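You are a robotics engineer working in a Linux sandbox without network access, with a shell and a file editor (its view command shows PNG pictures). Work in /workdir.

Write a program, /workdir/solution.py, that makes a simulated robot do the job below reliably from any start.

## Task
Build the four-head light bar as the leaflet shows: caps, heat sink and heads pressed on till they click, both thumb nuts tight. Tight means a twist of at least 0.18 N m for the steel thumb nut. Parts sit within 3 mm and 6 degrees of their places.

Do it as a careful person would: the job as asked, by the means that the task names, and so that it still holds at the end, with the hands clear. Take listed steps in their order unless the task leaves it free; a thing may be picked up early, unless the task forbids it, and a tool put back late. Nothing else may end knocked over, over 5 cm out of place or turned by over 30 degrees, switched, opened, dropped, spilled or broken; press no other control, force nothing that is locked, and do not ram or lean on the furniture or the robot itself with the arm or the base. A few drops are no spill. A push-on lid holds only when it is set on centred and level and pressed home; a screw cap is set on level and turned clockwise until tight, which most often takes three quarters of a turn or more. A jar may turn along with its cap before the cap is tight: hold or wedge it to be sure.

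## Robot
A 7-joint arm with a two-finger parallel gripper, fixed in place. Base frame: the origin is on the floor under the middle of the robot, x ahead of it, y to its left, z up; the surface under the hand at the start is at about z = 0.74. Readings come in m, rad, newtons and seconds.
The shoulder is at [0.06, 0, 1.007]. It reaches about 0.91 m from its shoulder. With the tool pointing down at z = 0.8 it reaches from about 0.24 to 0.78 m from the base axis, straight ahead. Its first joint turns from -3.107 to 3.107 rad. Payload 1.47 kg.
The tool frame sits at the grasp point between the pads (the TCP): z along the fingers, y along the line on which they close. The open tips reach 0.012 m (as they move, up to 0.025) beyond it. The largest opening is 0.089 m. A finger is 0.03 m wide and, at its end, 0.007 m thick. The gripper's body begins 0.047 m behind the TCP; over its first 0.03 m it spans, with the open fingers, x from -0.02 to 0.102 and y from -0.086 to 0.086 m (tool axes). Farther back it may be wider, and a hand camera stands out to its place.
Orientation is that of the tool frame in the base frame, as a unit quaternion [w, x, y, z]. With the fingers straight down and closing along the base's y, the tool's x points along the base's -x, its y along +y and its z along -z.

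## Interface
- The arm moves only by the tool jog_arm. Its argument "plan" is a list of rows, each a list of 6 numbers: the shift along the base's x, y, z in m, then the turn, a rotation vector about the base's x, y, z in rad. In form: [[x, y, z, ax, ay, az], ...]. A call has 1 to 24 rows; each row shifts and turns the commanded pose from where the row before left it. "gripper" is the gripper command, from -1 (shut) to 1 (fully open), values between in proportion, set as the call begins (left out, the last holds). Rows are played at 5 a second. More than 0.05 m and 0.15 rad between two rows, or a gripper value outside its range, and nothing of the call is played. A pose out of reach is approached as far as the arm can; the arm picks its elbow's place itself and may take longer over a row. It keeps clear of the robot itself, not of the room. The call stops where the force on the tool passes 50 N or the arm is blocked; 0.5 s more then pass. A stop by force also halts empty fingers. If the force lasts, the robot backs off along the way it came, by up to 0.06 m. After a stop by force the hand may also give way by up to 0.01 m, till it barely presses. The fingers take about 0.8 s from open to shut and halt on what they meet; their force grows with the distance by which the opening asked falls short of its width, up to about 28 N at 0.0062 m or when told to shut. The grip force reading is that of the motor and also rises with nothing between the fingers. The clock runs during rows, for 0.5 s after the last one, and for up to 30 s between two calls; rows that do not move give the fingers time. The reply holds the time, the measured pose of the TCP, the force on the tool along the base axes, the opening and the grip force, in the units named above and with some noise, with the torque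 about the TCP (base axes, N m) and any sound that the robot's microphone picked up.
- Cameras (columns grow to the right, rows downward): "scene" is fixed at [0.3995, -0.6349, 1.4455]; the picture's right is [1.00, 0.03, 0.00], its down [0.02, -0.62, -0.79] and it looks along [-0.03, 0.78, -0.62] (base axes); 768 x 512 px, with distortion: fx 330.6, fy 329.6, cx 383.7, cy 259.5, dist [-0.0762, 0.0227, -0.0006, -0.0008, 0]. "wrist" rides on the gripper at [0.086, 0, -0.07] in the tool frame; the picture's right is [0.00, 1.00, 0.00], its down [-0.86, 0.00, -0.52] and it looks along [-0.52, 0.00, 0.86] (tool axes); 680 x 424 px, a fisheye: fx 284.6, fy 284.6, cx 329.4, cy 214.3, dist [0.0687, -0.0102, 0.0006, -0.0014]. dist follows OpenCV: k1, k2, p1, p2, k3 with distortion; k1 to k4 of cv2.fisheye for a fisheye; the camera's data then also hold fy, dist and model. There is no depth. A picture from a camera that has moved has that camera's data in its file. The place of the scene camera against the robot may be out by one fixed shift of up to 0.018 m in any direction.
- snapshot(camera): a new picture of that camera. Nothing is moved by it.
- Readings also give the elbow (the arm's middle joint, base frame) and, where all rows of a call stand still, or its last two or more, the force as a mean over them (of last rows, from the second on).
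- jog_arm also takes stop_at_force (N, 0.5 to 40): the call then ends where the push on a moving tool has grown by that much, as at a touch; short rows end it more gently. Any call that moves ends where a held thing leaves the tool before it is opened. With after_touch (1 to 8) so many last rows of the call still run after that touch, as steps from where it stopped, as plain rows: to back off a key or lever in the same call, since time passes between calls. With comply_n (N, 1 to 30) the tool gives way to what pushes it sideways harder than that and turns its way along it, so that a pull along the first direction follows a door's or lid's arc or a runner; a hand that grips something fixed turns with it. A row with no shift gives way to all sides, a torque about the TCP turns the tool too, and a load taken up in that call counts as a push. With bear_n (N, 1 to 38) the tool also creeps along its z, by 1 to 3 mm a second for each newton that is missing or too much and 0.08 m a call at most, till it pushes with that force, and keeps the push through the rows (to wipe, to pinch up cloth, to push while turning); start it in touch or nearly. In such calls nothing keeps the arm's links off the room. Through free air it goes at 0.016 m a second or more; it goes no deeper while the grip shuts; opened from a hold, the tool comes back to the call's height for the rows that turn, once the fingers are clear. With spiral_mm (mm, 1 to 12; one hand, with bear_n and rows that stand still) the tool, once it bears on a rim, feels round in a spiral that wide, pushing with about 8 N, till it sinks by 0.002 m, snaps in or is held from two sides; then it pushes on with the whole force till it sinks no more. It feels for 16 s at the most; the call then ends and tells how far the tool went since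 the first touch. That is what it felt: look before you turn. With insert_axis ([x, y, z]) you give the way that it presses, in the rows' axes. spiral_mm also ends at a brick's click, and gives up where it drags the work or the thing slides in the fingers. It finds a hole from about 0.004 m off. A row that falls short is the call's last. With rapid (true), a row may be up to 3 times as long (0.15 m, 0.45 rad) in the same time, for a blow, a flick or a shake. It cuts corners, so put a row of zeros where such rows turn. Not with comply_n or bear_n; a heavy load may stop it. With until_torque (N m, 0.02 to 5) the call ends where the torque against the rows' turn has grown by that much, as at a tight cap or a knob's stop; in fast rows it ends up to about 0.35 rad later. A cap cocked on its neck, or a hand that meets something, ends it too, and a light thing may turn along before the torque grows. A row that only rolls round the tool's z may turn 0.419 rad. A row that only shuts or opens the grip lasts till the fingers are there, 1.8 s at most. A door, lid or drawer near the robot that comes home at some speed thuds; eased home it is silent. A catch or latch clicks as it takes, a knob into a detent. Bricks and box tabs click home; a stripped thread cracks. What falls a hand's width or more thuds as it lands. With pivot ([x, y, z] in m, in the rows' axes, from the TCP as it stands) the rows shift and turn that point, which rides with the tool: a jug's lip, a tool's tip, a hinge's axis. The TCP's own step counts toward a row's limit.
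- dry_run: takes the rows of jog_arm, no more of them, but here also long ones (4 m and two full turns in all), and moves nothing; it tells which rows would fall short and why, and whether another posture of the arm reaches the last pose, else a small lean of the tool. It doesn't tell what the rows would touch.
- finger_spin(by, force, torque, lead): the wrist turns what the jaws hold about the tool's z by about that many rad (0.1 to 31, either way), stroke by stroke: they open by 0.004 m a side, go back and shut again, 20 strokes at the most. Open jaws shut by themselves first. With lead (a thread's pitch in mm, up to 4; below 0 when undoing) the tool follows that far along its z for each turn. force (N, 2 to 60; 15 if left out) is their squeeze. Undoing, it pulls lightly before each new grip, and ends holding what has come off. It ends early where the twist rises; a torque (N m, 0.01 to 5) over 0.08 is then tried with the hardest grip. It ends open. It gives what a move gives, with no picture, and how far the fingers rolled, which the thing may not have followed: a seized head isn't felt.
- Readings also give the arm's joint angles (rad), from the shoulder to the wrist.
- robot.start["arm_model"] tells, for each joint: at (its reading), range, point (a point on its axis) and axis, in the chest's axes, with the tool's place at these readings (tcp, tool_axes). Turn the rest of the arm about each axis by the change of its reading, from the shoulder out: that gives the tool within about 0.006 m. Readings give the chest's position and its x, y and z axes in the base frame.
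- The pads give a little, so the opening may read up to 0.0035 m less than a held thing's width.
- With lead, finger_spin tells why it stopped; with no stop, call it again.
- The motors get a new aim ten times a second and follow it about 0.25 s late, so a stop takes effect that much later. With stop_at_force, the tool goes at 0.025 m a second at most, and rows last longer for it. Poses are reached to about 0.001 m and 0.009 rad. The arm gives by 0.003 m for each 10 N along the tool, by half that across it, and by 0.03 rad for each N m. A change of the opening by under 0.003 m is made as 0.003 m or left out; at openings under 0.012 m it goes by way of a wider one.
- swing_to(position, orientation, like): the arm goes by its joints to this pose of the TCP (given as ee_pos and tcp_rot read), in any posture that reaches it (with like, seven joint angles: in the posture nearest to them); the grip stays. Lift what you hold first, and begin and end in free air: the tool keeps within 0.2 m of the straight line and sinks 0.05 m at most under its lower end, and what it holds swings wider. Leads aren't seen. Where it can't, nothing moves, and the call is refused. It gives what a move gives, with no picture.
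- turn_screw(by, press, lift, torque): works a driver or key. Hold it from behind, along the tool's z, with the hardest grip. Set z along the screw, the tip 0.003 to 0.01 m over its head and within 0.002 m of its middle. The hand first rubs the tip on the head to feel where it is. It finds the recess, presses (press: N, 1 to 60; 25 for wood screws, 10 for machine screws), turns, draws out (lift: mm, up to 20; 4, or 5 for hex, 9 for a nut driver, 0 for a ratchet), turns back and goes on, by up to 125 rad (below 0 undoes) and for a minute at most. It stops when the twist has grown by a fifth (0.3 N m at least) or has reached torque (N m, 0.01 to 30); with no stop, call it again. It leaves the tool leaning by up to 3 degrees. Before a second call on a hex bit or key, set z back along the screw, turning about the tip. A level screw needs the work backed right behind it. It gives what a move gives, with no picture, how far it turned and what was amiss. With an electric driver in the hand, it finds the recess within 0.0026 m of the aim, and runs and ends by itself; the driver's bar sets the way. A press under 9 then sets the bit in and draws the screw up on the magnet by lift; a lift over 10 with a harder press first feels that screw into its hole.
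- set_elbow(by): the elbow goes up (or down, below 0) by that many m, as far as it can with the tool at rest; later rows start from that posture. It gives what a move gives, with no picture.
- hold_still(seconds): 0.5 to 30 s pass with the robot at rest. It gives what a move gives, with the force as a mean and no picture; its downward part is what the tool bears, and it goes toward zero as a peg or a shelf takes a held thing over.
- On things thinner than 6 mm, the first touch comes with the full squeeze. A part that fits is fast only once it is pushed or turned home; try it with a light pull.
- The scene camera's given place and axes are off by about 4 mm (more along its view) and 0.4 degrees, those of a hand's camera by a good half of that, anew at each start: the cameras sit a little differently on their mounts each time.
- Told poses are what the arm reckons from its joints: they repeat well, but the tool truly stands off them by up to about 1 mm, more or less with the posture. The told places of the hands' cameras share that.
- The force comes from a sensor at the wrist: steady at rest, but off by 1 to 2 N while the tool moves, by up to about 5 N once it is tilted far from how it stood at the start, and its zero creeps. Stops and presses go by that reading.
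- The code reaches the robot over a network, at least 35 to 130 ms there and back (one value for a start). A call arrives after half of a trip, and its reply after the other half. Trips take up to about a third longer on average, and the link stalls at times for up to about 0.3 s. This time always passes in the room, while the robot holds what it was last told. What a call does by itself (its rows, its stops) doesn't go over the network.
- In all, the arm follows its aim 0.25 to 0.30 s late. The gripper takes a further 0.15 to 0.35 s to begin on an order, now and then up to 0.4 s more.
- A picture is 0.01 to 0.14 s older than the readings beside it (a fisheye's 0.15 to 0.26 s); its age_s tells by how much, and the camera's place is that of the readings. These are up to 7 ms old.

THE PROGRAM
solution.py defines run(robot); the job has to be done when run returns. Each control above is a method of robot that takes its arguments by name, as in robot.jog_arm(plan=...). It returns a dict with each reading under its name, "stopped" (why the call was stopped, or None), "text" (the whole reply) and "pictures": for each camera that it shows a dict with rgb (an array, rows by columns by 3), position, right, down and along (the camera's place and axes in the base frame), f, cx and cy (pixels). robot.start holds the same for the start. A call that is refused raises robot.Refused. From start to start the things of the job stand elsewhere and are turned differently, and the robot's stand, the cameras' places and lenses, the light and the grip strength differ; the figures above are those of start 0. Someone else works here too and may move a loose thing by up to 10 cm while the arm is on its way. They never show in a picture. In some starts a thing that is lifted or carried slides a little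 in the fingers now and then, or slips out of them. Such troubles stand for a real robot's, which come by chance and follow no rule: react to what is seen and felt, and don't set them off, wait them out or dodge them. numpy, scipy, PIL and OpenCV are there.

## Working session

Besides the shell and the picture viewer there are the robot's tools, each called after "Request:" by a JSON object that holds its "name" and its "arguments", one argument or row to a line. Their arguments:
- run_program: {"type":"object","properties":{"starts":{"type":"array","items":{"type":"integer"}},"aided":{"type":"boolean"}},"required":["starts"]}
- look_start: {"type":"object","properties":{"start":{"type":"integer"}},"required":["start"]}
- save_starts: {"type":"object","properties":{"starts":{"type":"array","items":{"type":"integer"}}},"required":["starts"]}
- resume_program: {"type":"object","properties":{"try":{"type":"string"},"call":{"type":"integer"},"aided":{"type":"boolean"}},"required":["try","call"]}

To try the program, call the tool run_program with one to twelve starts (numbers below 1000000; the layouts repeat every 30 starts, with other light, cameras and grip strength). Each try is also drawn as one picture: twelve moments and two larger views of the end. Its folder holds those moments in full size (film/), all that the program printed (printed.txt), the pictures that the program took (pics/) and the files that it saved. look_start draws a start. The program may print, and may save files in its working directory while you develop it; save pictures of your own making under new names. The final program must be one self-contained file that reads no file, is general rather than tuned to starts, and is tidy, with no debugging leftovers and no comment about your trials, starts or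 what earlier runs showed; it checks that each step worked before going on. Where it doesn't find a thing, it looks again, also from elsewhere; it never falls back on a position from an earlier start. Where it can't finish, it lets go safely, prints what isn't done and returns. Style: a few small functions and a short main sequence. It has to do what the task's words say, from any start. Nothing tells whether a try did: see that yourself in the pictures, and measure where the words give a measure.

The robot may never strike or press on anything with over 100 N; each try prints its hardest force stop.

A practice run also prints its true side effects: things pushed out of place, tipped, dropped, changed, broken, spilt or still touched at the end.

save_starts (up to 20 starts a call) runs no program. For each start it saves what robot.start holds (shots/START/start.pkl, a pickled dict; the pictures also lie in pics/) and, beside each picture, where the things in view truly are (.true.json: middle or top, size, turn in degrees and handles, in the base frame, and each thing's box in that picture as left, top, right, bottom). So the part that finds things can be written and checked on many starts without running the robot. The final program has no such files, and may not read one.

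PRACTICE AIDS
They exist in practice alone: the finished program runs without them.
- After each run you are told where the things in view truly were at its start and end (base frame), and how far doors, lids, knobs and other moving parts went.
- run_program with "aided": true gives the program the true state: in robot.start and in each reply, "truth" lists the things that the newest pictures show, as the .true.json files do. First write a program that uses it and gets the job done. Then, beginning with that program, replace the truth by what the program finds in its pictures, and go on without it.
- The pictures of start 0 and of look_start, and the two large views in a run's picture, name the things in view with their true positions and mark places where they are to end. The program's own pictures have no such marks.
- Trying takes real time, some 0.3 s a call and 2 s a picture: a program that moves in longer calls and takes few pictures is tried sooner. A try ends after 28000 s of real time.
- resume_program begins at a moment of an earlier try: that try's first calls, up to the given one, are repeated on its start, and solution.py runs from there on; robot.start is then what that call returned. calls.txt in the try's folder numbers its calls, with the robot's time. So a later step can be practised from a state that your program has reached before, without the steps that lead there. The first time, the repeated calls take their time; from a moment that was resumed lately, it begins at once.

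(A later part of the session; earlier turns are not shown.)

```bash
cd /workdir && ls -la . src tmp runs | head -120 && wc -l src/*.py && cat tmp/build.sh
```

```text
.:
total 96
drwxr-xr-x  8 agent agent  4096 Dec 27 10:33 .
drwxr-xr-x 22 root  root   4096 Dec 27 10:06 ..
drwxr-xr-x  2 agent agent  4096 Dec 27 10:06 pics
drwxr-xr-x 39 agent agent  4096 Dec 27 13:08 runs
drwxr-xr-x 32 agent agent  4096 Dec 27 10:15 shots
-rw-r--r--  1 agent agent 62725 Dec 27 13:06 solution.py
drwxr-xr-x  2 agent agent  4096 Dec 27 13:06 src
drwxr-xr-x  3 agent agent  4096 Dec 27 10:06 start0
drwxr-xr-x  2 agent agent  4096 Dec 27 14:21 tmp

runs:
total 156
drwxr-xr-x 39 agent agent 4096 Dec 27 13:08 .
drwxr-xr-x  8 agent agent 4096 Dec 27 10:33 ..
drwxr-xr-x  3 agent agent 4096 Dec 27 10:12 002_start1
drwxr-xr-x  4 agent agent 4096 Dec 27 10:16 004_start0
drwxr-xr-x  4 agent agent 4096 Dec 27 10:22 005_start0
drwxr-xr-x  4 agent agent 4096 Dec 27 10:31 006_start0
drwxr-xr-x  4 agent agent 4096 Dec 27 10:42 007_start2
drwxr-xr-x  4 agent agent 4096 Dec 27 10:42 007_start7
drwxr-xr-x  4 agent agent 4096 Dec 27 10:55 008_start21
drwxr-xr-x  3 agent agent 4096 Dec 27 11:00 009_start16
drwxr-xr-x  4 agent agent 4096 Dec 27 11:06 010_start16
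drwxr-xr-x  4 agent agent 4096 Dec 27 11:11 011_start16
drwxr-xr-x  4 agent agent 4096 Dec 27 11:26 012_start16
drwxr-xr-x  4 agent agent 4096 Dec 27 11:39 013_start16
drwxr-xr-x  4 agent agent 4096 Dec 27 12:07 014_start16
drwxr-xr-x  4 agent agent 4096 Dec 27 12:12 015_start30
drwxr-xr-x  4 agent agent 4096 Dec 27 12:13 015_start32
drwxr-xr-x  4 agent agent 4096 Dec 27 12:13 015_start35
drwxr-xr-x  4 agent agent 4096 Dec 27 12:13 015_start37
drwxr-xr-x  4 agent agent 4096 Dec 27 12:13 015_start38
drwxr-xr-x  4 agent agent 4096 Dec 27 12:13 015_start41
drwxr-xr-x  4 agent agent 4096 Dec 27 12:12 015_start42
drwxr-xr-x  4 agent agent 4096 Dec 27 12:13 015_start45
drwxr-xr-x  4 agent agent 4096 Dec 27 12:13 015_start47
drwxr-xr-x  4 agent agent 4096 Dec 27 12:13 015_start54
drwxr-xr-x  4 agent agent 4096 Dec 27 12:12 015_start58
drwxr-xr-x  4 agent agent 4096 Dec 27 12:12 015_start59
drwxr-xr-x  4 agent agent 4096 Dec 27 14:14 016_start60
drwxr-xr-x  4 agent agent 4096 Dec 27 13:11 016_start62
drwxr-xr-x  4 agent agent 4096 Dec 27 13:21 016_start64
drwxr-xr-x  4 agent agent 4096 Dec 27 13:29 016_start65
drwxr-xr-x  4 agent agent 4096 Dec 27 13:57 016_start67
drwxr-xr-x  4 agent agent 4096 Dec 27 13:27 016_start71
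drwxr-xr-x  4 agent agent 4096 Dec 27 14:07 016_start74
drwxr-xr-x  4 agent agent 4096 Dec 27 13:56 016_start76
drwxr-xr-x  4 agent agent 4096 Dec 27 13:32 016_start81
drwxr-xr-x  4 agent agent 4096 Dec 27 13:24 016_start86
drwxr-xr-x  4 agent agent 4096 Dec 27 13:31 016_start88
drwxr-xr-x  4 agent agent 4096 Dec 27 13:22 016_start89

src:
total 80
drwxr-xr-x 2 agent agent  4096 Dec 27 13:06 .
drwxr-xr-x 8 agent agent  4096 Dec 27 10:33 ..
-rw-r--r-- 1 agent agent  2140 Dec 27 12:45 a_geom.py
-rw-r--r-- 1 agent agent  7698 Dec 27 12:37 b_view.py
-rw-r--r-- 1 agent agent  8825 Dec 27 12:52 c_arm.py
-rw-r--r-- 1 agent agent  9413 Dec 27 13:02 d_models.py
-rw-r--r-- 1 agent agent 10621 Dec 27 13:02 e_find.py
-rw-r--r-- 1 agent agent  7370 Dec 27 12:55 f_plan.py
-rw-r--r-- 1 agent agent 12529 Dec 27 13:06 g_work.py

tmp:
total 30696
drwxr-xr-x 2 agent agent    4096 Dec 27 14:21 .
drwxr-xr-x 8 agent agent    4096 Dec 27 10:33 ..
-rw-r--r-- 1 agent agent    4982 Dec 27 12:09 bars.pkl
-rw-r--r-- 1 agent agent    1023 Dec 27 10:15 base.py
-rwxr-xr-x 1 agent agent     321 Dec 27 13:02 build.sh
-rw-r--r-- 1 agent agent     440 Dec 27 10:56 cal21.pkl
-rw-r--r-- 1 agent agent    2157 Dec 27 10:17 cam.py
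-rw-r--r-- 1 agent agent    1092 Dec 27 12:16 d0.py
-rw-r--r-- 1 agent agent     643 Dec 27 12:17 d1.py
-rw-r--r-- 1 agent agent     412 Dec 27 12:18 d2.py
-rw-r--r-- 1 agent agent    1123 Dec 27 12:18 d3.py
-rw-r--r-- 1 agent agent    3532 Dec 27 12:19 d4.py
-rw-r--r-- 1 agent agent     945 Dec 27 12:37 d5.py
-rw-r--r-- 1 agent agent    1106 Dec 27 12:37 d6.py
-rw-r--r-- 1 agent agent     442 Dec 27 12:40 d7.py
-rw-r--r-- 1 agent agent    4129 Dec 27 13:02 dev.py
-rw-r--r-- 1 agent agent    2242 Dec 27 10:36 dims.pkl
-rw-r--r-- 1 agent agent    4167 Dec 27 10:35 dims.py
-rw-r--r-- 1 agent agent    3638 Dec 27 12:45 found30.pkl
-rw-r--r-- 1 agent agent    3638 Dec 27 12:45 found32.pkl
-rw-r--r-- 1 agent agent    3638 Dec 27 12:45 found35.pkl
-rw-r--r-- 1 agent agent    3638 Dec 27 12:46 found37.pkl
-rw-r--r-- 1 agent agent    3638 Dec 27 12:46 found38.pkl
-rw-r--r-- 1 agent agent    3638 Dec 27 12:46 found41.pkl
-rw-r--r-- 1 agent agent    3474 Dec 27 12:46 found42.pkl
-rw-r--r-- 1 agent agent    3638 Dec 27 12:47 found45.pkl
-rw-r--r-- 1 agent agent    3638 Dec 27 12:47 found47.pkl
-rw-r--r-- 1 agent agent    3638 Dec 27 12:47 found54.pkl
-rw-r--r-- 1 agent agent    3638 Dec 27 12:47 found58.pkl
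-rw-r--r-- 1 agent agent    3638 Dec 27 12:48 found59.pkl
-rw-r--r-- 1 agent agent 3169324 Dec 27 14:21 l.png
-rw-r--r-- 1 agent agent   33067 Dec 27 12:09 l0.png
-rw-r--r-- 1 agent agent 2478559 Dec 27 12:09 l1.png
-rw-r--r-- 1 agent agent 2221203 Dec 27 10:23 l2.png
-rw-r--r-- 1 agent agent 1229149 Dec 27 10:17 l3.png
-rw-r--r-- 1 agent agent 1129360 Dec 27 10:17 l4.png
-rw-r--r-- 1 agent agent 1116713 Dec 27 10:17 l5.png
-rw-r--r-- 1 agent agent    3855 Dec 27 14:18 lib.py
-rw-r--r-- 1 agent agent     669 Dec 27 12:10 m1.py
-rw-r--r-- 1 agent agent    2229 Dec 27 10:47 m_parts.py
-rw-r--r-- 1 agent agent    5241 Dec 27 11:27 m_phys.py
-rw-r--r-- 1 agent agent 5299922 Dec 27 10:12 m_scene0.png
-rw-r--r-- 1 agent agent 5153978 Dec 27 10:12 m_scene1.png
-rw-r--r-- 1 agent agent     789 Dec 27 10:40 m_survey.py
-rw-r--r-- 1 agent agent 3585289 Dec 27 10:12 m_wrist0.png
-rw-r--r-- 1 agent agent 3643619 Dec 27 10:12 m_wrist1.png
-rw-r--r-- 1 agent agent     846 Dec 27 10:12 mont.py
-rw-r--r-- 1 agent agent     505 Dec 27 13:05 o1.txt
-rw-r--r-- 1 agent agent     505 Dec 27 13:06 o2.txt
-rw-r--r-- 1 agent agent    2375 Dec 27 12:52 p1.py
-rw-r--r-- 1 agent agent     422 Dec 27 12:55 p2.py
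-rw-r--r-- 1 agent agent    2115 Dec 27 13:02 p3.py
   92 src/a_geom.py
  164 src/b_view.py
  188 src/c_arm.py
  196 src/d_models.py
  209 src/e_find.py
  164 src/f_plan.py
  316 src/g_work.py
 1329 total
#!/bin/bash
# build.sh dev [resume_state] | build.sh final
cd /workdir
if [ "$1" = final ]; then cat src/[a-y]_*.py | grep -v '#DEV$' > solution.py
else cat src/[a-y]_*.py tmp/dev.py > solution.py; [ -n "$2" ] && echo "RESUME='$2'" >> solution.py; fi
python -c "import ast;ast.parse(open('/workdir/solution.py').read())"
```

```bash
cd /workdir && cat src/a_geom.py src/b_view.py src/c_arm.py
```

```text
import itertools
import math
from dataclasses import dataclass, field
from functools import cached_property, lru_cache

import cv2
import numpy as np
from scipy import ndimage
from scipy.spatial.transform import Rotation

MM = 0.001
TURN = 2 * math.pi
UP = np.array([0.0, 0.0, 1.0])
FINGERS_DOWN = np.diag([-1.0, 1.0, -1.0, 1.0])


class Trouble(Exception):
    """A step did not work out."""


# ---------------------------------------------------------------- geometry

def pose(xyz=(0, 0, 0), turn=(0, 0, 0)):
    """A 4x4 pose from a place and a rotation vector."""
    T = np.eye(4)
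    T[:3, :3] = cv2.Rodrigues(np.array(turn, float))[0]
    T[:3, 3] = xyz
    return T


def upright(xyz, yaw):
    return pose(xyz, (0, 0, yaw))


def shifted(T, shift):
    return pose(shift) @ T


def turned_about(point, turn):
    return pose(point, turn) @ pose(-np.asarray(point))


def inverse(T):
    return np.linalg.inv(T)


def apply(T, points):
    return np.asarray(points) @ T[:3, :3].T + T[:3, 3]


def yaw_of(T):
    return math.atan2(T[1, 0], T[0, 0])


def lean_of(T):
    return math.acos(min(1.0, abs(T[2, 2])))


def turn_between(A, B):
    return Rotation.from_matrix(B[:3, :3] @ A[:3, :3].T).as_rotvec()


def wrap(angle, period=TURN):
    return (angle + period / 2) % period - period / 2


def norm(v):
    return float(np.linalg.norm(v))


def apart(a, b):
    """The level distance between two points."""
    return math.hypot(a[0] - b[0], a[1] - b[1])


def prism(corners, z0, z1):
    """The vertices, in m, of an upright convex prism that is given in mm."""
    return MM * np.array([(x, y, z) for z in sorted({z0, z1}) for x, y in corners], float)


def cylinder(diameter, z0, z1, x=0.0, y=0.0, sides=32):
    angles = np.arange(sides) * TURN / sides
    return prism(diameter / 2 * np.c_[np.cos(angles), np.sin(angles)] + (x, y), z0, z1)


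def box(length, width, z0, z1, x=0.0, y=0.0, bevel=0.0):
    a, b = length / 2, width / 2
    corners = {(sx * (a - dx) + x, sy * (b - dy) + y)
               for sx in (-1, 1) for sy in (-1, 1) for dx, dy in ((bevel, 0), (0, bevel))}
    return prism(sorted(corners), z0, z1)


# ---------------------------------------------------------------- pictures

class View:
    """A picture from the wrist's fisheye camera, with the pose that it was taken from."""

    def __init__(self, picture, mount=np.eye(4), in_front=()):
        self.told = np.eye(4)
        self.told[:3] = np.c_[picture["right"], picture["down"], picture["along"],
                              picture["position"]]
        self.focal = np.array([picture["f"], picture["fy"]])
        self.middle = np.array([picture["cx"], picture["cy"]])
        self.dist = picture["dist"]
        self.rgb = picture["rgb"]
        self.size = np.array(self.rgb.shape[1::-1])
        self.remount(mount)
        self.free = self.lit_area() & ~self.mask_of(in_front, grow=4)

    def remount(self, mount):
        self.pose = self.told @ mount
        self.eye = self.pose[:3, 3]

    def lit_area(self):
        u, v = np.meshgrid(*[np.arange(n) for n in self.size])
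        inside = (np.minimum(u, v) > 2) & (u < self.size[0] - 3) & (v < self.size[1] - 3)
        return inside & (np.hypot(u - self.size[0] / 2, v - self.size[1] / 2) < 0.46 * self.size[0])

    def stretch(self, angle):
        k, a2 = self.dist, angle * angle
        return 1 + a2 * (k[0] + a2 * (k[1] + a2 * (k[2] + a2 * k[3])))

    def project(self, points):
        local = (points - self.eye) @ self.pose[:3, :3]
        off = np.hypot(local[..., 0], local[..., 1]) + 1e-12
        angle = np.minimum(np.arctan2(off, local[..., 2]), 1.6)
        return local[..., :2] * (angle * self.stretch(angle) / off)[..., None] * self.focal + self.middle

    def clarity(self, points):
        """Greater for points that are seen from near by and from straight above."""
        rel = self.eye - points
        square = (rel * rel).sum(-1)
        return np.maximum(rel[..., 2], 0) ** 4 / square ** 3

    @cached_property
    def channels(self):
        r, g, b = cv2.split(cv2.GaussianBlur(self.rgb.astype(np.float32), (0, 0), 0.7))
        return dict(bright=(r + g + b) / 3, dark=-(r + g + b) / 3, blue=1.5 * (b - r), brown=r - b,
                    red=r - g, grey=r + b - 2 * g)

    @cached_property
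    def stuff(self):
        """Images from 0 to 1 of what is wood, and of what is neither wood nor the green bench."""
        level = np.log(cv2.GaussianBlur(self.rgb.astype(np.float32), (0, 0), 0.7) + 12)
        tint = level[..., 1:2] - level[..., ::2]
        green = self.free & (tint.sum(-1) > 0.35) & (tint.min(-1) > 0) & (level[..., 1] > 4)
        if green.sum() < 500:
            return dict.fromkeys(("wood", "part"), np.full(green.shape, np.nan))
        bench = np.median(tint[green], 0)
        wood = np.clip(((tint - bench) @ (-1, 1) - 0.3) / 0.2, 0, 1)
        other_tint = (np.linalg.norm(tint - bench, axis=-1) / norm(bench) - 0.3) / 0.4
        darker = (np.median(level[..., 1][green]) - level[..., 1] - 0.6) / 0.3
        return dict(wood=wood, part=np.clip(np.maximum(other_tint, darker), 0, 1) * (1 - wood))

    def sample(self, image, pixels):
        return ndimage.map_coordinates(image, [pixels[..., 1], pixels[..., 0]], order=1,
                                       output=np.float32)

    def sees(self, points):
        return self.sample(self.free.view(np.uint8), self.project(points)) > 0.99

    def outline(self, solid, step=2.0):
        """Points on a convex solid's silhouette, their pixels and outward directions there."""
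        rel = solid - self.eye
        axes = FINGERS_DOWN[:3, :3] if rel[:, 2].max() < -0.02 else self.pose[:3, :3]
        local = rel @ axes
        flat = (local[:, :2] / np.maximum(local[:, 2:], 1e-3)).astype(np.float32)
        ring = solid[cv2.convexHull(flat, returnPoints=False)[:, 0]]
        ring = np.vstack([ring, ring[:1]])
        run = np.r_[0, np.cumsum(np.linalg.norm(np.diff(self.project(ring), axis=0), axis=1))]
        marks = np.linspace(0, run[-1], int(np.clip(run[-1] / step, 12, 300)), endpoint=False)
        points = np.stack([np.interp(marks, run, ring[:, i]) for i in range(3)], 1)
        pixels = self.project(points)
        along = np.roll(pixels, -1, 0) - np.roll(pixels, 1, 0)
        outward = along[:, ::-1] * (1, -1) / (np.linalg.norm(along, axis=1, keepdims=True) + 1e-9)
        return points, pixels, outward

    def paint(self, outlines, grow=0):
        mask = np.zeros(self.size[::-1], np.uint8)
        for pixels in outlines:
            cv2.fillPoly(mask, [np.round(pixels * 8).astype(np.int32)], 1, shift=3)
        if grow:
            mask = cv2.dilate(mask, np.ones((2 * grow + 1,) * 2, np.uint8))
        return mask > 0

    def mask_of(self, solids, grow=0):
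        return self.paint([self.outline(solid)[1] for solid in solids], grow)


@dataclass
class Patch:
    """Convex solids whose common outline is stronger in one colour channel than what surrounds it."""
    channel: str
    solids: list
    hidden_by: list = field(default_factory=list)
    weight: float = 1.0


@dataclass
class Edges:
    """Points of a model's outline, in its frame, with the pixels at which a picture shows them."""
    view: View
    points: np.ndarray
    pixels: np.ndarray
    outward: np.ndarray
    strength: np.ndarray
    weight: np.ndarray
    bloom: np.ndarray

    def misses(self, T, bloom=0.0):
        shown = self.view.project(apply(T, self.points))
        return ((shown - self.pixels) * self.outward).sum(1) + bloom * self.bloom


def strongest_step(view, image, pixels, outward, reach):
    """Where the image falls most steeply along each outward direction, and how clearly."""
    steps = np.arange(-reach - 1, reach + 1.01, 0.5)
    values = view.sample(image, pixels[:, None] + steps[:, None] * outward[:, None])
    fall = values[:, :-2] - values[:, 2:]
    steps = steps[1:-1]
    best = (fall * np.exp(-0.5 * (steps / reach) ** 2))[:, 1:-1].argmax(1) + 1
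    before, peak, after = (fall[np.arange(len(best)), best + i] for i in (-1, 0, 1))
    bend = np.minimum(before - 2 * peak + after, -1e-3)
    offset = steps[best] + 0.5 * np.clip(0.5 * (before - after) / bend, -2, 2)
    return pixels + offset[:, None] * outward, np.clip((peak - 3) / 9, 0, 1)


def find_edges(view, patches, T, reach, hidden):
    rows = []
    for patch in patches:
        outlines = [view.outline(apply(T, solid)) for solid in patch.solids]
        points, pixels, outward = (np.concatenate(part) for part in zip(*outlines))
        closed = hidden | view.mask_of([apply(T, s) for s in patch.hidden_by], grow=2)
        covered = closed | view.paint([o[1] for o in outlines])
        keep = view.sample((~closed).view(np.uint8), pixels) > 0.99
        keep &= view.sample((~covered).view(np.uint8), pixels + 2.5 * outward) > 0.5
        found, strength = strongest_step(view, view.channels[patch.channel], pixels[keep],
                                         outward[keep], reach)
        bloom = {"bright": 1.0, "dark": -1.0}.get(patch.channel, 0.0)
        rows.append((apply(inverse(T), points[keep]), found, outward[keep], strength,
                     np.full(len(found), patch.weight), np.full(len(found), bloom)))
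    return Edges(view, *(np.concatenate(part) for part in zip(*rows)))


def solve(misses, weights, spread, scale):
    """Robust least squares for small corrections, each expected within its spread of zero."""
    x = np.zeros(len(spread))
    base = misses(x)
    slopes = np.stack([(misses(1e-3 * s * e) - base) / 1e-3
                       for s, e in zip(spread, np.eye(len(x)))], 1)
    for _ in range(8):
        weight = weights / (1 + ((base + slopes @ x) / scale) ** 2) ** 2
        x = np.linalg.solve(slopes.T * weight @ slopes + np.eye(len(x)), -slopes.T * weight @ base)
    return x * spread


# ---------------------------------------------------------------- the arm

MAX_GAP = 0.089
STILL = [0.0] * 6
# Width, thickness and the stretch from the tip, in mm, of the pieces of a finger and its links.
FINGER = ((30, 7.5, 0, 6), (30, 15.3, 6, 41), (31, 20, 41, 46), (31, 26, 46, 52), (31, 42, 52, 100))
FINGER_AS_SEEN = ((31, 7.5, 0, 14), (31, 13, 12, 42), (26, 24, 42, 54), (24, 42, 54, 95))
PALM = [box(58, 104, -77, -47, x=9), box(76, 104, -170, -77), box(84, 84, -290, -170),
        box(80, 44, -125, -47, x=62)]
PALM_AS_SEEN = [box(44, 104, -60, -47), box(76, 104, -80, -60)]


def tip_depth(gap):
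    """How far the finger tips reach beyond the TCP at this opening."""
    return math.sqrt(0.055 ** 2 - (gap / 2 - 0.009) ** 2) - 0.030


def fingers(pieces, gap, play=0.0):
    """Boxes round the fingers in the tool frame, over all that they sweep if they open by play."""
    tip, half, play = tip_depth(gap) / MM, gap / 2 / MM, play / MM
    return [box(wide, thick + play, tip - high, tip - low, y=side * (half + (thick + play) / 2))
            for side in (-1, 1) for wide, thick, low, high in pieces]


def skin(solid, spacing=0.0045):
    """Points all over the faces of the box round a solid."""
    low, high = solid.min(0), solid.max(0)
    axes = [np.linspace(a, b, math.ceil((b - a) / spacing) + 1) for a, b in zip(low, high)]
    points = np.stack(np.meshgrid(*axes), -1).reshape(-1, 3)
    return points[((points == low) | (points == high)).any(1)]


@lru_cache(maxsize=32)
def hand_points(gap, play=0.0):
    return np.vstack([skin(s) for s in fingers(FINGER, gap, play)] + [skin(s, 0.008) for s in PALM])


def pointing_down(xyz, yaw, lean=0.0):
    """A tool pose with the camera on the side that yaw gives, the fingers leaning toward it."""
    return upright(xyz, yaw + math.pi) @ FINGERS_DOWN @ pose(turn=(0, lean, 0))


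class Arm:
    """The robot's readings and its moves, by poses instead of rows."""

    def __init__(self, robot):
        self.robot = robot
        self.model = robot.start["arm_model"]
        self.chest = np.array(robot.start["chest position"])
        self.shoulder = self.chest + self.model["point"][1]
        self.mount = np.eye(4)
        self.clicks = 0
        self.read(robot.start)
        self.camera = inverse(self.tool) @ self.view(robot.start).told

    def read(self, reply):
        w, x, y, z = reply["tcp_rot"]
        self.tool = pose(reply["ee_pos"], Rotation.from_quat([x, y, z, w]).as_rotvec())
        self.joints = np.array(reply["joint angles"])
        self.gap = reply["finger_gap"]
        self.clicks += str(reply.get("heard")).count("snap")
        return reply

    @property
    def tcp(self):
        return self.tool[:3, 3]

    def forward(self, joints):
        """The tool's pose at these joint angles, and a point on each joint's axis with that axis."""
        T, lines = np.eye(4), []
        for angle, at, point, axis in zip(joints, *(self.model[k] for k in ("at", "point", "axis"))):
            point, axis = self.chest + point, np.array(axis)
            lines.append((apply(T, point), T[:3, :3] @ axis))
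            T = T @ turned_about(point, axis * (angle - at))
        home = pose(self.chest + self.model["tcp"])
        home[:3, :3] = np.transpose(self.model["tool_axes"])
        return T @ home, *np.transpose(lines, (1, 0, 2))

    def forearm(self, joints):
        """Points under the links from the elbow to the hand."""
        elbow, _, wrist, flange = self.forward(joints)[1][3:]
        spine = np.vstack([np.linspace(elbow, wrist, 16), np.linspace(wrist, flange, 6)])
        return (spine[:, None] + np.vstack([cylinder(90, -25, -25, sides=12), cylinder(40, -48, -48, sides=6)])).reshape(-1, 3)

    def polar(self, T):
        """Bearing and distance from the shoulder's axis, height, lean and roll of a tool pose."""
        x, y, _ = T[:3, 3] - self.shoulder
        bearing = math.atan2(y, x)
        local = upright((0, 0, 0), -bearing) @ T
        axis = np.cross(-UP, local[:3, 2])
        lean = axis * lean_of(T) / max(norm(axis), 1e-9)
        roll = yaw_of(pose(turn=-lean) @ local)
        return np.array([bearing, math.hypot(x, y), T[2, 3], lean[0], lean[1], roll])

    def from_polar(self, bearing, distance, z, lean_x=0.0, lean_y=0.0, roll=0.0):
        return (upright(self.shoulder * (1, 1, 0), bearing) @ pose((distance, 0, z), (lean_x, lean_y, 0))
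                @ pointing_down((0, 0, 0), roll))

    def posture(self, T):
        """Joint angles with the elbow up that reach T with some reserve, or None."""
        if not 0.25 < norm(apply(T, (0, 0, -0.27)) - self.shoulder) < 0.82:
            return None
        bearing, *_, roll = self.polar(T)
        joints, free = np.array([bearing, 0.5, 0, 1.5, 0, 1.0, -roll]), [0, 1, 3, 4, 5, 6]
        for _ in range(20):
            now, points, axes = self.forward(joints)
            miss = np.r_[T[:3, 3] - now[:3, 3], turn_between(now, T)]
            if norm(miss) < 5e-4:
                low, high = np.transpose(self.model["range"])
                fits = np.all((joints > low + 0.15) & (joints < high - 0.15))
                return joints if fits and joints[3] > 0.68 else None
            J = np.c_[np.cross(axes, now[:3, 3] - points), axes][free].T
            joints[free] += np.clip(np.linalg.solve(J.T @ J + 1e-4 * np.eye(6), J.T @ miss), -0.4, 0.4)
        return None

    def jog(self, rows, gap=None, **options):
        """Play the rows. Gives the reason if they were stopped."""
        if gap is not None:
            options["gripper"] = float(np.clip(2 * gap / MAX_GAP - 1, -1, 1))
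        for first in range(0, len(rows), 24):
            plan = [[float(v) for v in row] for row in rows[first:first + 24]]
            stopped = self.read(self.robot.jog_arm(plan=plan, **options))["stopped"]
            if stopped:
                return stopped
        return None

    def follow(self, path, step, **options):
        """Move along path(0..1), easing in and out."""
        def rows(count):
            poses = [path(0.5 * t + 0.25 - 0.25 * math.cos(math.pi * t))
                     for t in np.linspace(0, 1, count + 1)]
            return np.array([np.r_[b[:3, 3] - a[:3, 3], turn_between(a, b)]
                             for a, b in zip(poses, poses[1:])])
        probe = 16 * rows(16)
        need = max(np.linalg.norm(probe[:, :3], axis=1).max() / step,
                   np.linalg.norm(probe[:, 3:], axis=1).max() / 0.14)
        return self.jog(rows(math.ceil(need + 1e-6)), **options)

    def line_to(self, goal, step=0.03, **options):
        start = self.tool
        shift, turn = goal[:3, 3] - start[:3, 3], turn_between(start, goal)
        return self.follow(lambda t: shifted(turned_about(start[:3, 3], t * turn) @ start, t * shift),
                           step, **options)

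    def rise(self, height, step=0.03, **options):
        return self.line_to(shifted(self.tool, height * UP), step, **options)

    def sink(self, depth, force, step=0.002):
        """Go straight down till the push has grown by force."""
        count = max(1, math.ceil(depth / step))
        return self.jog([[0, 0, -depth / count, 0, 0, 0]] * count, stop_at_force=force)

    def roll(self, angle, **options):
        count = math.ceil(abs(angle) / 0.41 + 1e-6)
        return self.jog([[0, 0, 0, 0, 0, angle / count]] * count, **options)

    def swing_to(self, goal):
        """Go to the goal by the joints, or else round the shoulder."""
        x, y, z, w = Rotation.from_matrix(goal[:3, :3]).as_quat()
        joints = self.posture(goal)
        if joints is None:
            raise Trouble("a place is out of reach")
        try:
            stopped = self.read(self.robot.swing_to(position=goal[:3, 3].tolist(), orientation=[w, x, y, z],
                                                    like=joints.tolist()))["stopped"]
        except self.robot.Refused:
            start, end = self.polar(self.tool), self.polar(goal)
            stopped = self.follow(lambda t: self.from_polar(*(start + t * (end - start))), 0.04)
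        if stopped and norm(self.tcp - goal[:3, 3]) > 0.01:
            raise Trouble(f"the arm was stopped on its way: {stopped}")

    def set_gap(self, gap):
        self.jog([STILL], gap=gap)

    def aimed_at(self, target, yaw, lean, distance):
        """The tool pose that has the target in the middle of the picture."""
        T = pointing_down((0, 0, 0), yaw, lean)
        return shifted(T, target - apply(T @ self.camera, (0, 0, distance)))

    def view(self, reply):
        hand = fingers(FINGER_AS_SEEN, self.gap) + PALM_AS_SEEN
        return View(reply["pictures"]["wrist"], self.mount, [apply(self.tool, s) for s in hand])

    def look(self, gap=None):
        self.jog([STILL], gap=gap)
        return self.view(self.robot.snapshot(camera="wrist"))
```

```bash
cd /workdir && cat src/d_models.py
```

```text
# ---------------------------------------------------------------- the kit
# Sizes are in mm. A part's frame has its origin under its middle. The bar's x runs along it and
# its y toward its back.

@dataclass(frozen=True)
class Grip:
    """Ways to hold a part. The yaw is the side that the hand's camera is on."""
    width: float
    tip: float                  # the fingers' lowest corner over the part's foot
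    yaws: tuple
    leans: tuple = (0,)
    shifts: tuple = (0,)        # of the fingers toward the camera's side
    skews: tuple = (0,)         # turns by which closing fingers bring the part square to them
    play: float = 7             # room for each finger as it comes down
    corner: float = 12          # how far toward their lower corner leaning fingers hold it

    def pose(self, yaw, lean=0.0, shift=0.0):
        """The tool's pose in the part's frame."""
        along = min(self.corner, 40 * abs(lean))
        height = self.tip + (15 - along) * abs(math.sin(lean))
        return (upright((0, 0, 0), yaw) @ pointing_down((MM * shift, 0, MM * height), 0, lean)
                @ pose((MM * along * np.sign(lean), 0, -tip_depth(self.width * MM))))

    @property
    def points(self):
        return hand_points(self.width * MM, self.play * MM)

    @property
    def open_gap(self):
        return (self.width + 2 * self.play) * MM


@dataclass
class Rest:
    """A way in which a part lies on the bench, and the flat shapes that it then shows from above."""
    face: list
    period: float               # the turn after which it looks the same; 0 if it is round
    pose: np.ndarray = field(default_factory=pose)
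    stuff: str = "part"


@dataclass
class Seat:
    """Where parts of a kind go on the bar, with the heights of their foot on the way in."""
    places: list
    rim: float                  # it touches nothing above this
    entered: float              # it is in its guides below this
    home: float
    press: tuple = None         # the opening with which finger tips press on it, and its height there
    yaw: float = 0.0
    clicks: bool = False


@dataclass(eq=False)
class Kind:
    name: str
    solids: list
    look: list
    rests: list
    seat: Seat = None
    grips: list = ()            # in which it can be fitted, the best first
    other_grips: list = ()      # in which it can be put somewhere handier
    reaches: tuple = (5, 3, 2)  # how many pixels away its edges are sought, round by round

    @property
    def period(self):
        return self.rests[0].period


@dataclass(eq=False)
class Thing:
    kind: Kind
    pose: np.ndarray

    @property
    def solids(self):
        return [apply(self.pose, solid) for solid in self.kind.solids]

    @property
    def middle(self):
        return apply(self.pose, self.kind.solids[0].mean(0))


def solids_of(things):
    return [solid for thing in things for solid in thing.solids]


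def turns(count, first=0.0):
    return tuple(first + TURN * i / count for i in range(count))


BENCH_Z = 0.74
PLATE_TOP, BLOCK_TOP, POST_TOP, STUD_TOP, SCREW_TOP = 40.0, 85.0, 104.5, 79.0, 102.0
POSTS = [(x, 0) for x in (-155.3, -51.8, 51.8, 155.3)]
BAYS = [(x, 0) for x in (-103.55, 103.55)]
STUDS = [(x, y) for x, _ in BAYS for y in (37.0, -37.0)]
SCREWS = [(x, 0) for x in (-208.0, 208.0)]
LEANS = (0, 0.15, -0.15, 0.3, -0.3, 0.45, -0.45, 0.6, 0.7, 0.8, 0.9, 1.0)
SKEWS = (0.3, -0.3, 0.55, -0.55)
ANY = turns(24)

POST_SOLIDS = [box(13.2, 13.2, PLATE_TOP, POST_TOP, *at, bevel=1) for at in POSTS]
DARK_SOLIDS = (POST_SOLIDS + [cylinder(29.2, PLATE_TOP, 45.8, *at) for at in POSTS]
               + [box(44.3, 100.6, PLATE_TOP, BLOCK_TOP, x, bevel=1.5) for x in (-212.5, 212.5)])
FLANGE = [(sx * x, sy * y) for x, y in ((46, 8), (26, 22)) for sx in (-1, 1) for sy in (-1, 1)]
CONNECTORS = [box(8, 56, 1.6, 12.3, x) for x in (-21, 21)]
RED_BLOCK = box(18, 8, 1.6, 11.4, -8, 36)
CAPACITORS = box(22, 9, 1.6, 12, 9.5, -35)
FAN = box(38, 38, 52.5, 71.5)

BAR = Kind("bar",
           [box(470, 102, 0, PLATE_TOP), *DARK_SOLIDS,
            *[cylinder(3.5, PLATE_TOP, STUD_TOP, *at, sides=6) for at in STUDS],
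            *[cylinder(6, BLOCK_TOP, SCREW_TOP, *at, sides=8) for at in SCREWS]],
           [Patch("dark", DARK_SOLIDS)], [])

STRIP = Kind("peg strip", [box(160, 36, 0, 6), box(126, 3, 6, 15)],
             [Patch("brown", [box(160, 36, 0, 6)])], [Rest([box(160, 36, 6, 6)], TURN / 2, stuff="wood")])

LEAFLET = Kind("leaflet", [box(420, 200 - 10 * i, 0, 22 + 17.3 * i, y=100 + 5 * i) for i in range(15)],
               [Patch("bright", [np.vstack([box(420, 0, 4.5, 4.5), box(420, 0, 261.7, 261.7, y=148.5)])])],
               [Rest([box(420, 140, 4, 4, y=70)], TURN)])

SLEEVE = Kind("sleeve", [cylinder(15, 0, 27.5)],
              [Patch("bright", [cylinder(14.9, 0, 27.4)]), Patch("dark", [cylinder(4, 27.4, 27.4)])],
              [Rest([cylinder(15, 27, 27)], 0),
               Rest([box(27.5, 15, 9, 9)], TURN / 2, pose((-0.01375, 0, 0.0075), (0, TURN / 4, 0)))],
              Seat(STUDS, rim=79.5, entered=75, home=40, press=(7, 27.5)),
              [Grip(15, 13, ANY), Grip(15, 13, ANY, shifts=(0, 9, -9), play=3.5)],
              [Grip(15, 10, ANY, LEANS), Grip(15, 19, ANY, LEANS, play=4, corner=15),
               Grip(15, 5, turns(2), (-0.58, -0.66), play=4, corner=-8.5),
               Grip(15, 2, turns(2), (1.0,), play=4, corner=-5)])

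MOTOR = Kind("motor", [box(42, 42, 0, 27.5), prism(FLANGE, 27.5, 30), cylinder(13, 30, 34.6)],
             [Patch("bright", [prism(FLANGE, 30, 30)]),
              Patch("dark", [cylinder(4.2, 30, 30, x) for x in (-37, 37)]
                    + [cylinder(5.3, 30.1, 30.1, x, y) for x in (-18, 18) for y in (-15, 15)])],
             [Rest([prism(FLANGE, 30, 30)], TURN / 2)],
             Seat(BAYS, rim=52, entered=47.5, home=40.2, press=(0, 34.6), yaw=TURN / 4),
             [Grip(44, 23, turns(2), play=6)],
             [Grip(44, 14, turns(2), LEANS), Grip(44, 14, turns(2), LEANS, skews=SKEWS, play=20),
              Grip(13, 29.5, ANY, LEANS, play=5, corner=15)])

CAP = Kind("cap", [cylinder(14, 0, 13.5)], [Patch("blue", [cylinder(13.7, 0, 11.9)])],
           [Rest([cylinder(14, 9, 9)], 0)],
           Seat(STUDS, rim=79.5, entered=75, home=70, press=(0, 13.5), clicks=True),
           [Grip(14, 4, ANY), Grip(14, 4, ANY, shifts=(0, 9, -9), play=3.5)],
           [Grip(14, 2, ANY, LEANS, corner=14), Grip(14, 7, ANY, LEANS, play=3.5, corner=15)])

BOARD = Kind("board", [box(50, 88, 0, 1.6), box(30, 30, 1.6, 8), RED_BLOCK, CAPACITORS, *CONNECTORS],
             [Patch("red", [RED_BLOCK], weight=5),
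              Patch("bright", CONNECTORS, [RED_BLOCK, CAPACITORS]),
              Patch("dark", [box(24.5, 24.5, 8, 8)], CONNECTORS),
              Patch("dark", [box(50, 87.6, 0, 1.6)], [RED_BLOCK, CAPACITORS, *CONNECTORS])],
             [Rest([box(50, 56, 8, 8), CAPACITORS], TURN)],
             Seat([(0, 0)], rim=56, entered=49.3, home=47.7, press=(0, 8)),
             [Grip(50, 3, (TURN / 4,), shifts=(-22,))],
             [Grip(50, 2.2, turns(2, TURN / 4), LEANS),
              Grip(50, 2.2, turns(2, TURN / 4), LEANS, skews=SKEWS, play=19),
              Grip(79.5, 2.8, turns(2), LEANS, play=4.5)])

SINK = Kind("heat sink", [box(24, 24, 0, 17.5)],
            [Patch("bright", [box(1.9, 1.9, 17.3, 17.3, 5.5 * i, 5.5 * j)
                              for i in range(-2, 3) for j in range(-2, 3)])],
            [Rest([box(24, 24, 8, 8)], TURN / 4)],
            Seat([(0, 0)], rim=56.5, entered=54.5, home=52, press=(0, 17.5), clicks=True),
            [Grip(24, 10.5, turns(4)), Grip(24, 10.5, turns(4), shifts=(0, 8, -8), play=3.5)],
            [Grip(24, 2, turns(4), LEANS), Grip(24, 8, turns(4), LEANS, skews=SKEWS, play=9)], reaches=(3, 2, 2))

COVER = Kind("cover", [box(470, 111, 0, 52.5), FAN],
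             [Patch("grey", [box(469.5, 110.8, 52.5, 52.5)]),
              Patch("dark", [cylinder(22.5, 52.5, 52.5, *at) for at in POSTS], [FAN]),
              Patch("bright", [box(2.1, 29.6, 71, 71, 5.2 * i - 13) for i in range(6)])],
             [Rest([box(470, 111, 52.5, 52.5)], TURN / 2)],
             Seat([(0, 0)], rim=87, entered=41, home=36.3, press=(0, 71.5)),
             [Grip(38, 55.5, turns(2, TURN / 4), (0, 0.1, 0.2, 0.3, 0.4, 0.5))])

NUT = Kind("thumb nut", [cylinder(26.5, 0, 14.7)],
           [Patch("bright", [cylinder(26.2, 14.7, 14.7)]), Patch("dark", [cylinder(6.1, 14.7, 14.7)])],
           [Rest([cylinder(26, 14.7, 14.7)], 0)],
           Seat(SCREWS, rim=102.5, entered=98.5, home=96, press=(0, 14.7)),
           [Grip(25.5, 4, ANY), Grip(25.5, 4, ANY, shifts=(0, 8, -8), play=3.5)],
           [Grip(25.5, 2, ANY, LEANS, corner=14), Grip(25.5, 8, ANY, LEANS, play=3.5, corner=15)])

HEAD = Kind("head", [box(50, 50, 0, 44), cylinder(46, 44, 50)],
            [Patch("dark", [box(49.6, 49.6, 0, 43.5, bevel=1), cylinder(46, 43.5, 47.5)]),
             Patch("bright", [cylinder(39.4, 46.4, 46.4)])],
            [Rest([box(50, 50, 43, 43)], TURN / 4)],
            Seat(POSTS, rim=105.5, entered=101, home=92.2, press=(38, 50), clicks=True),
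            [Grip(50, 22, turns(4)), Grip(50, 22, turns(4), play=3.5)],
            [Grip(50, 18, turns(4), LEANS), Grip(50, 18, turns(4), LEANS, skews=SKEWS, play=18)])

PARTS = (SLEEVE, MOTOR, CAP, BOARD, SINK, COVER, NUT, HEAD)     # in the leaflet's order
SMALL_PARTS = [kind for kind in PARTS if kind is not COVER]
```

```bash
cd /workdir && cat src/e_find.py
```

```text
# ---------------------------------------------------------------- finding things

AREA = np.array([(-0.68, -0.26), (0.68, 0.46)])     # the part of the bench round the bar


def nudged(T, x, frame):
    """T shifted by x[:3] and turned by x[3:6], both in the given frame."""
    return frame @ pose(x[:3], x[3:6]) @ inverse(frame) @ T


def fit(views, look, T, spread, reaches, hidden_by=(), frame=None):
    """Move T till the model's outline lies on the pictures' edges. Also gives the share that does.

    spread tells how far T is likely to be off along and about the axes of frame (else level ones)."""
    frame = pose(T[:3, 3]) if frame is None else frame
    spread = np.r_[np.maximum(spread, 1e-7), 0.3]
    hidden = [~view.free | view.mask_of(hidden_by, grow=3) for view in views]
    for reach in reaches:
        edges = [find_edges(view, look, T, reach, mask) for view, mask in zip(views, hidden)]
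        strength = np.concatenate([e.strength for e in edges])
        if len(strength) < 12:
            return T, 0.0

        def misses(x):
            return np.concatenate([e.misses(nudged(T, x, frame), x[6]) for e in edges])

        x = solve(misses, strength, spread, max(0.8, reach / 2))
        share = np.average(strength * (np.abs(misses(x)) < 0.9), weights=np.concatenate([e.weight for e in edges]))
        T = nudged(T, x, frame)
    return T, share


def calibrate(views, bar, mount):
    """The bar's pose and the camera's true seat on the hand, from pictures of the bar."""
    spread = np.r_[[0.004] * 3, 1e-7, 1e-7, 0.01, [0.003] * 3, [0.005] * 3, 0.3]
    for reach in (8, 5, 3, 2, 2):
        edges = [find_edges(view, BAR.look, bar, reach, ~view.free) for view in views]

        def misses(x):
            for view in views:
                view.remount(mount @ pose(x[6:9], x[9:12]))
            return np.concatenate([e.misses(nudged(bar, x, bar), x[12]) for e in edges])

        x = solve(misses, np.concatenate([e.strength for e in edges]), spread, max(0.8, reach / 2))
        misses(x)
        bar, mount = nudged(bar, x, bar), mount @ pose(x[6:9], x[9:12])
    return bar, mount


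class Chart:
    """A level grid of square cells, on which pictures are laid out as seen from above."""

    def __init__(self, frame, area, cell):
        self.frame, self.low, self.cell = frame, np.array(area[0]), cell
        x, y = np.meshgrid(*[np.arange(a + 1.5 * cell, b, 4 * cell) for a, b in zip(*area)])
        self.nodes = apply(frame, np.stack([x, y, 0 * x], -1))

    def spread(self, values):
        return cv2.resize(values.astype(np.float32), None, fx=4, fy=4)

    def lay(self, view, image, height):
        """The image at that height over the chart, with NaN where the picture doesn't show it."""
        return cv2.remap(np.where(view.free, image, np.nan).astype(np.float32),
                         self.spread(view.project(self.nodes + height * UP)), None,
                         cv2.INTER_LINEAR, borderValue=np.nan)

    def filled(self, views, stuff, height):
        """From 0 to 1 for each cell: how well the pictures agree that something is at that height."""
        seen = np.array([self.lay(view, view.stuff[stuff], height) for view in views])
        weight = np.isfinite(seen) * [self.spread(view.clarity(self.nodes + height * UP)) for view in views]
        weight /= weight.max(0) + 1e-9
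        bare = 1 - np.nan_to_num(seen)
        usual = (bare * weight).sum(0) / (weight.sum(0) + 1e-9)
        most = np.maximum(usual, (bare * np.minimum(1, 4 * weight)).max(0))
        return (1 - (usual + most) / 2).astype(np.float32)

    def place(self, row, column, yaw=0.0):
        return self.frame @ upright([*(self.low + self.cell * np.array([column, row])), 0], yaw)

    def stencil(self, solids, yaw, radius):
        """The solids' footprints, turned by yaw, on a square of cells round their origin."""
        half = math.ceil(radius / self.cell)
        out = np.zeros((2 * half + 1,) * 2, np.uint8)
        for solid in solids:
            corners = apply(upright((0, 0, 0), yaw), solid)[:, :2] / self.cell + half
            cv2.fillConvexPoly(out, cv2.convexHull(np.round(corners * 16).astype(np.int32)), 1, shift=4)
        return out.astype(np.float32)


class Relief:
    """How high some solids, grown by a margin, stand over the bench, in cells of 1 mm."""
    LOW, SHAPE = np.array([-0.85, -0.35]), (1000, 1700)

    def __init__(self, bar, solids, margin=0.0):
        self.to_bar = inverse(bar)
        self.heights = np.zeros(self.SHAPE, np.float32)
        for solid in sorted((apply(self.to_bar, s) for s in solids), key=lambda s: s[:, 2].max()):
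            ring = cv2.convexHull(np.round((solid[:, :2] - self.LOW) / MM).astype(np.int32))
            top = float(solid[:, 2].max() + min(margin, 0.003))
            cv2.fillConvexPoly(self.heights, ring, top)
            cv2.polylines(self.heights, [ring], True, top, max(1, round(2 * margin / MM)))

    def headroom(self, points):
        """How far the points could sink before one of them meets something."""
        local = apply(self.to_bar, points)
        cells = np.clip(np.round((local[:, :2] - self.LOW) / MM).astype(int), 0, np.array(self.SHAPE[::-1]) - 1)
        return float((local[:, 2] - self.heights[cells[:, 1], cells[:, 0]]).min())

    def hides(self, point, eye):
        return self.headroom(np.linspace(point, eye, 100)) < 0


def spot_bar(view):
    """The bar's rough pose in an overview: a light plate with dark posts between dark blocks."""
    chart = Chart(upright((0, 0, BENCH_Z), 0), ((-0.2, -0.95), (1.15, 0.95)), 0.004)
    light = np.nan_to_num(np.log(chart.lay(view, view.channels["bright"], 0.045) + 20), nan=4.3)
    found = []
    for yaw in np.radians(np.arange(-180, 0, 2.5)):
        plate, dark, near = (chart.stencil(solids, yaw, 0.27) for solids in (
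            [box(380, 100, 0, 0)], DARK_SOLIDS, [box(500, 130, 0, 0)]))
        pattern = plate * (1 - dark) - 2 * dark
        score = cv2.filter2D(light, -1, near * (pattern - pattern.sum() / near.sum()))
        found.append((score.max(), chart.place(*np.unravel_index(score.argmax(), score.shape), yaw)))
    rough = max(found, key=lambda f: f[0])[1]
    return fit([view], BAR.look, rough, [0.01, 0.01, 0.003, 0, 0, 0.05], (8, 5, 3, 2))


def radius_of(solids):
    return max(np.linalg.norm(solid[:, :2], axis=1).max() for solid in solids)


def footprints(views, rest, bar, area):
    """Poses at which the pictures show this shape with bare bench round it, each with its score."""
    radius = radius_of(rest.face)
    chart = Chart(bar, area, 0.002 if radius < 0.06 else 0.004)
    filled = chart.filled(views, rest.stuff, rest.face[0][0, 2])
    best, best_yaw = np.zeros_like(filled), np.zeros_like(filled)
    for yaw in np.linspace(0, rest.period, int(rest.period * radius / chart.cell / 2) + 1, endpoint=False):
        inside = chart.stencil(rest.face, yaw, radius + 3 * chart.cell)
        around = cv2.dilate(inside, cv2.getStructuringElement(cv2.MORPH_ELLIPSE, (5, 5))) - inside
        score = cv2.filter2D(filled, -1, inside / inside.sum() - around / around.sum())
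        best_yaw[score > best] = yaw
        best = np.maximum(best, score)
    peaks = np.argwhere((best > 0.35) & (best == ndimage.maximum_filter(best, int(radius / chart.cell) | 1)))
    return [(best[r, c], chart.place(r, c, best_yaw[r, c])) for r, c in peaks]


def refit(thing, views, reaches):
    """The thing as these pictures show it on its support, and the share of its outline that is seen."""
    round_ = not thing.kind.period and lean_of(thing.pose) < 0.1
    turn = 0 if round_ else 0.003 / radius_of(thing.kind.solids)
    T, share = fit(views, thing.kind.look, thing.pose, [0.003, 0.003, 0, 0, 0, turn], reaches)
    return Thing(thing.kind, T), share


def overlap(a, b):
    """Whether the footprints of two things cover much of each other. Things may stand on the strip."""
    if (a.kind is STRIP) != (b.kind is STRIP):
        return False
    rings = [cv2.convexHull(np.vstack(t.solids)[:, :2].astype(np.float32) / np.float32(MM)) for t in (a, b)]
    return cv2.intersectConvexConvex(*rings)[0] > 0.3 * min(map(cv2.contourArea, rings))


def supported(thing, known):
    """The thing lifted onto the strip if it stands within its outline."""
    for strip in (other for other in known if other.kind is STRIP):
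        x, y, _ = apply(inverse(strip.pose), thing.middle)
        if abs(x) < 0.08 and abs(y) < 0.018:
            return Thing(thing.kind, shifted(thing.pose, 0.006 * UP))
    return thing


def guesses(views, kind, bar, area, known):
    """Things of this kind that may be in the area, each with how well the pictures bear it out."""
    relief = Relief(bar, solids_of(known))
    for rest in kind.rests:
        big, middle = radius_of(rest.face) > 0.06, rest.face[0].mean(0)
        ways = [pose()] + [turned_about(middle, math.pi * UP)] * (rest.period == TURN)
        for (score, T), way in itertools.product(footprints(views, rest, bar, area), ways):
            thing = supported(Thing(kind, T @ way @ rest.pose), known)
            top = apply(T, middle + 0.01 * UP)
            clear = [v for v in views if v.sees(top[None])[0] and not relief.hides(top, v.eye)]
            best = sorted(clear, key=lambda v: -v.clarity(top))[:5 if big else 3]
            if best and best[0].clarity(top) > 2 and not any(overlap(thing, other) for other in known):
                thing, share = refit(thing, best, (8, 5, 3, 2) if big else kind.reaches)
                thing.q = (round(float(score), 2), round(float(share), 2))  #DEV
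                if share > 0.35 and score + share > 1.0:
                    yield score + share, thing


def detect(views, bar, area, known, groups=((COVER, LEAFLET, STRIP), SMALL_PARTS)):
    """The things that the pictures show in the area, beside the known ones."""
    found = []
    for kinds in groups:
        ranked = [guess for kind in kinds for guess in guesses(views, kind, bar, area, known + found)]
        for _, thing in sorted(ranked, key=lambda guess: -guess[0]):
            if not any(overlap(thing, other) for other in found):
                found.append(thing)
    return found


def bench_outline(views, bar):
    """A convex outline, in the base frame, round all of the bench that the pictures show bare."""
    chart = Chart(bar, AREA, 0.004)
    bare = chart.filled(views, "part", 0) + chart.filled(views, "wood", 0) < 0.2
    cells = cv2.convexHull(np.argwhere(ndimage.binary_opening(bare, iterations=3)).astype(np.int32))
    return np.array([chart.place(*cell)[:2, 3] for cell in cells[:, 0]], np.float32)
```

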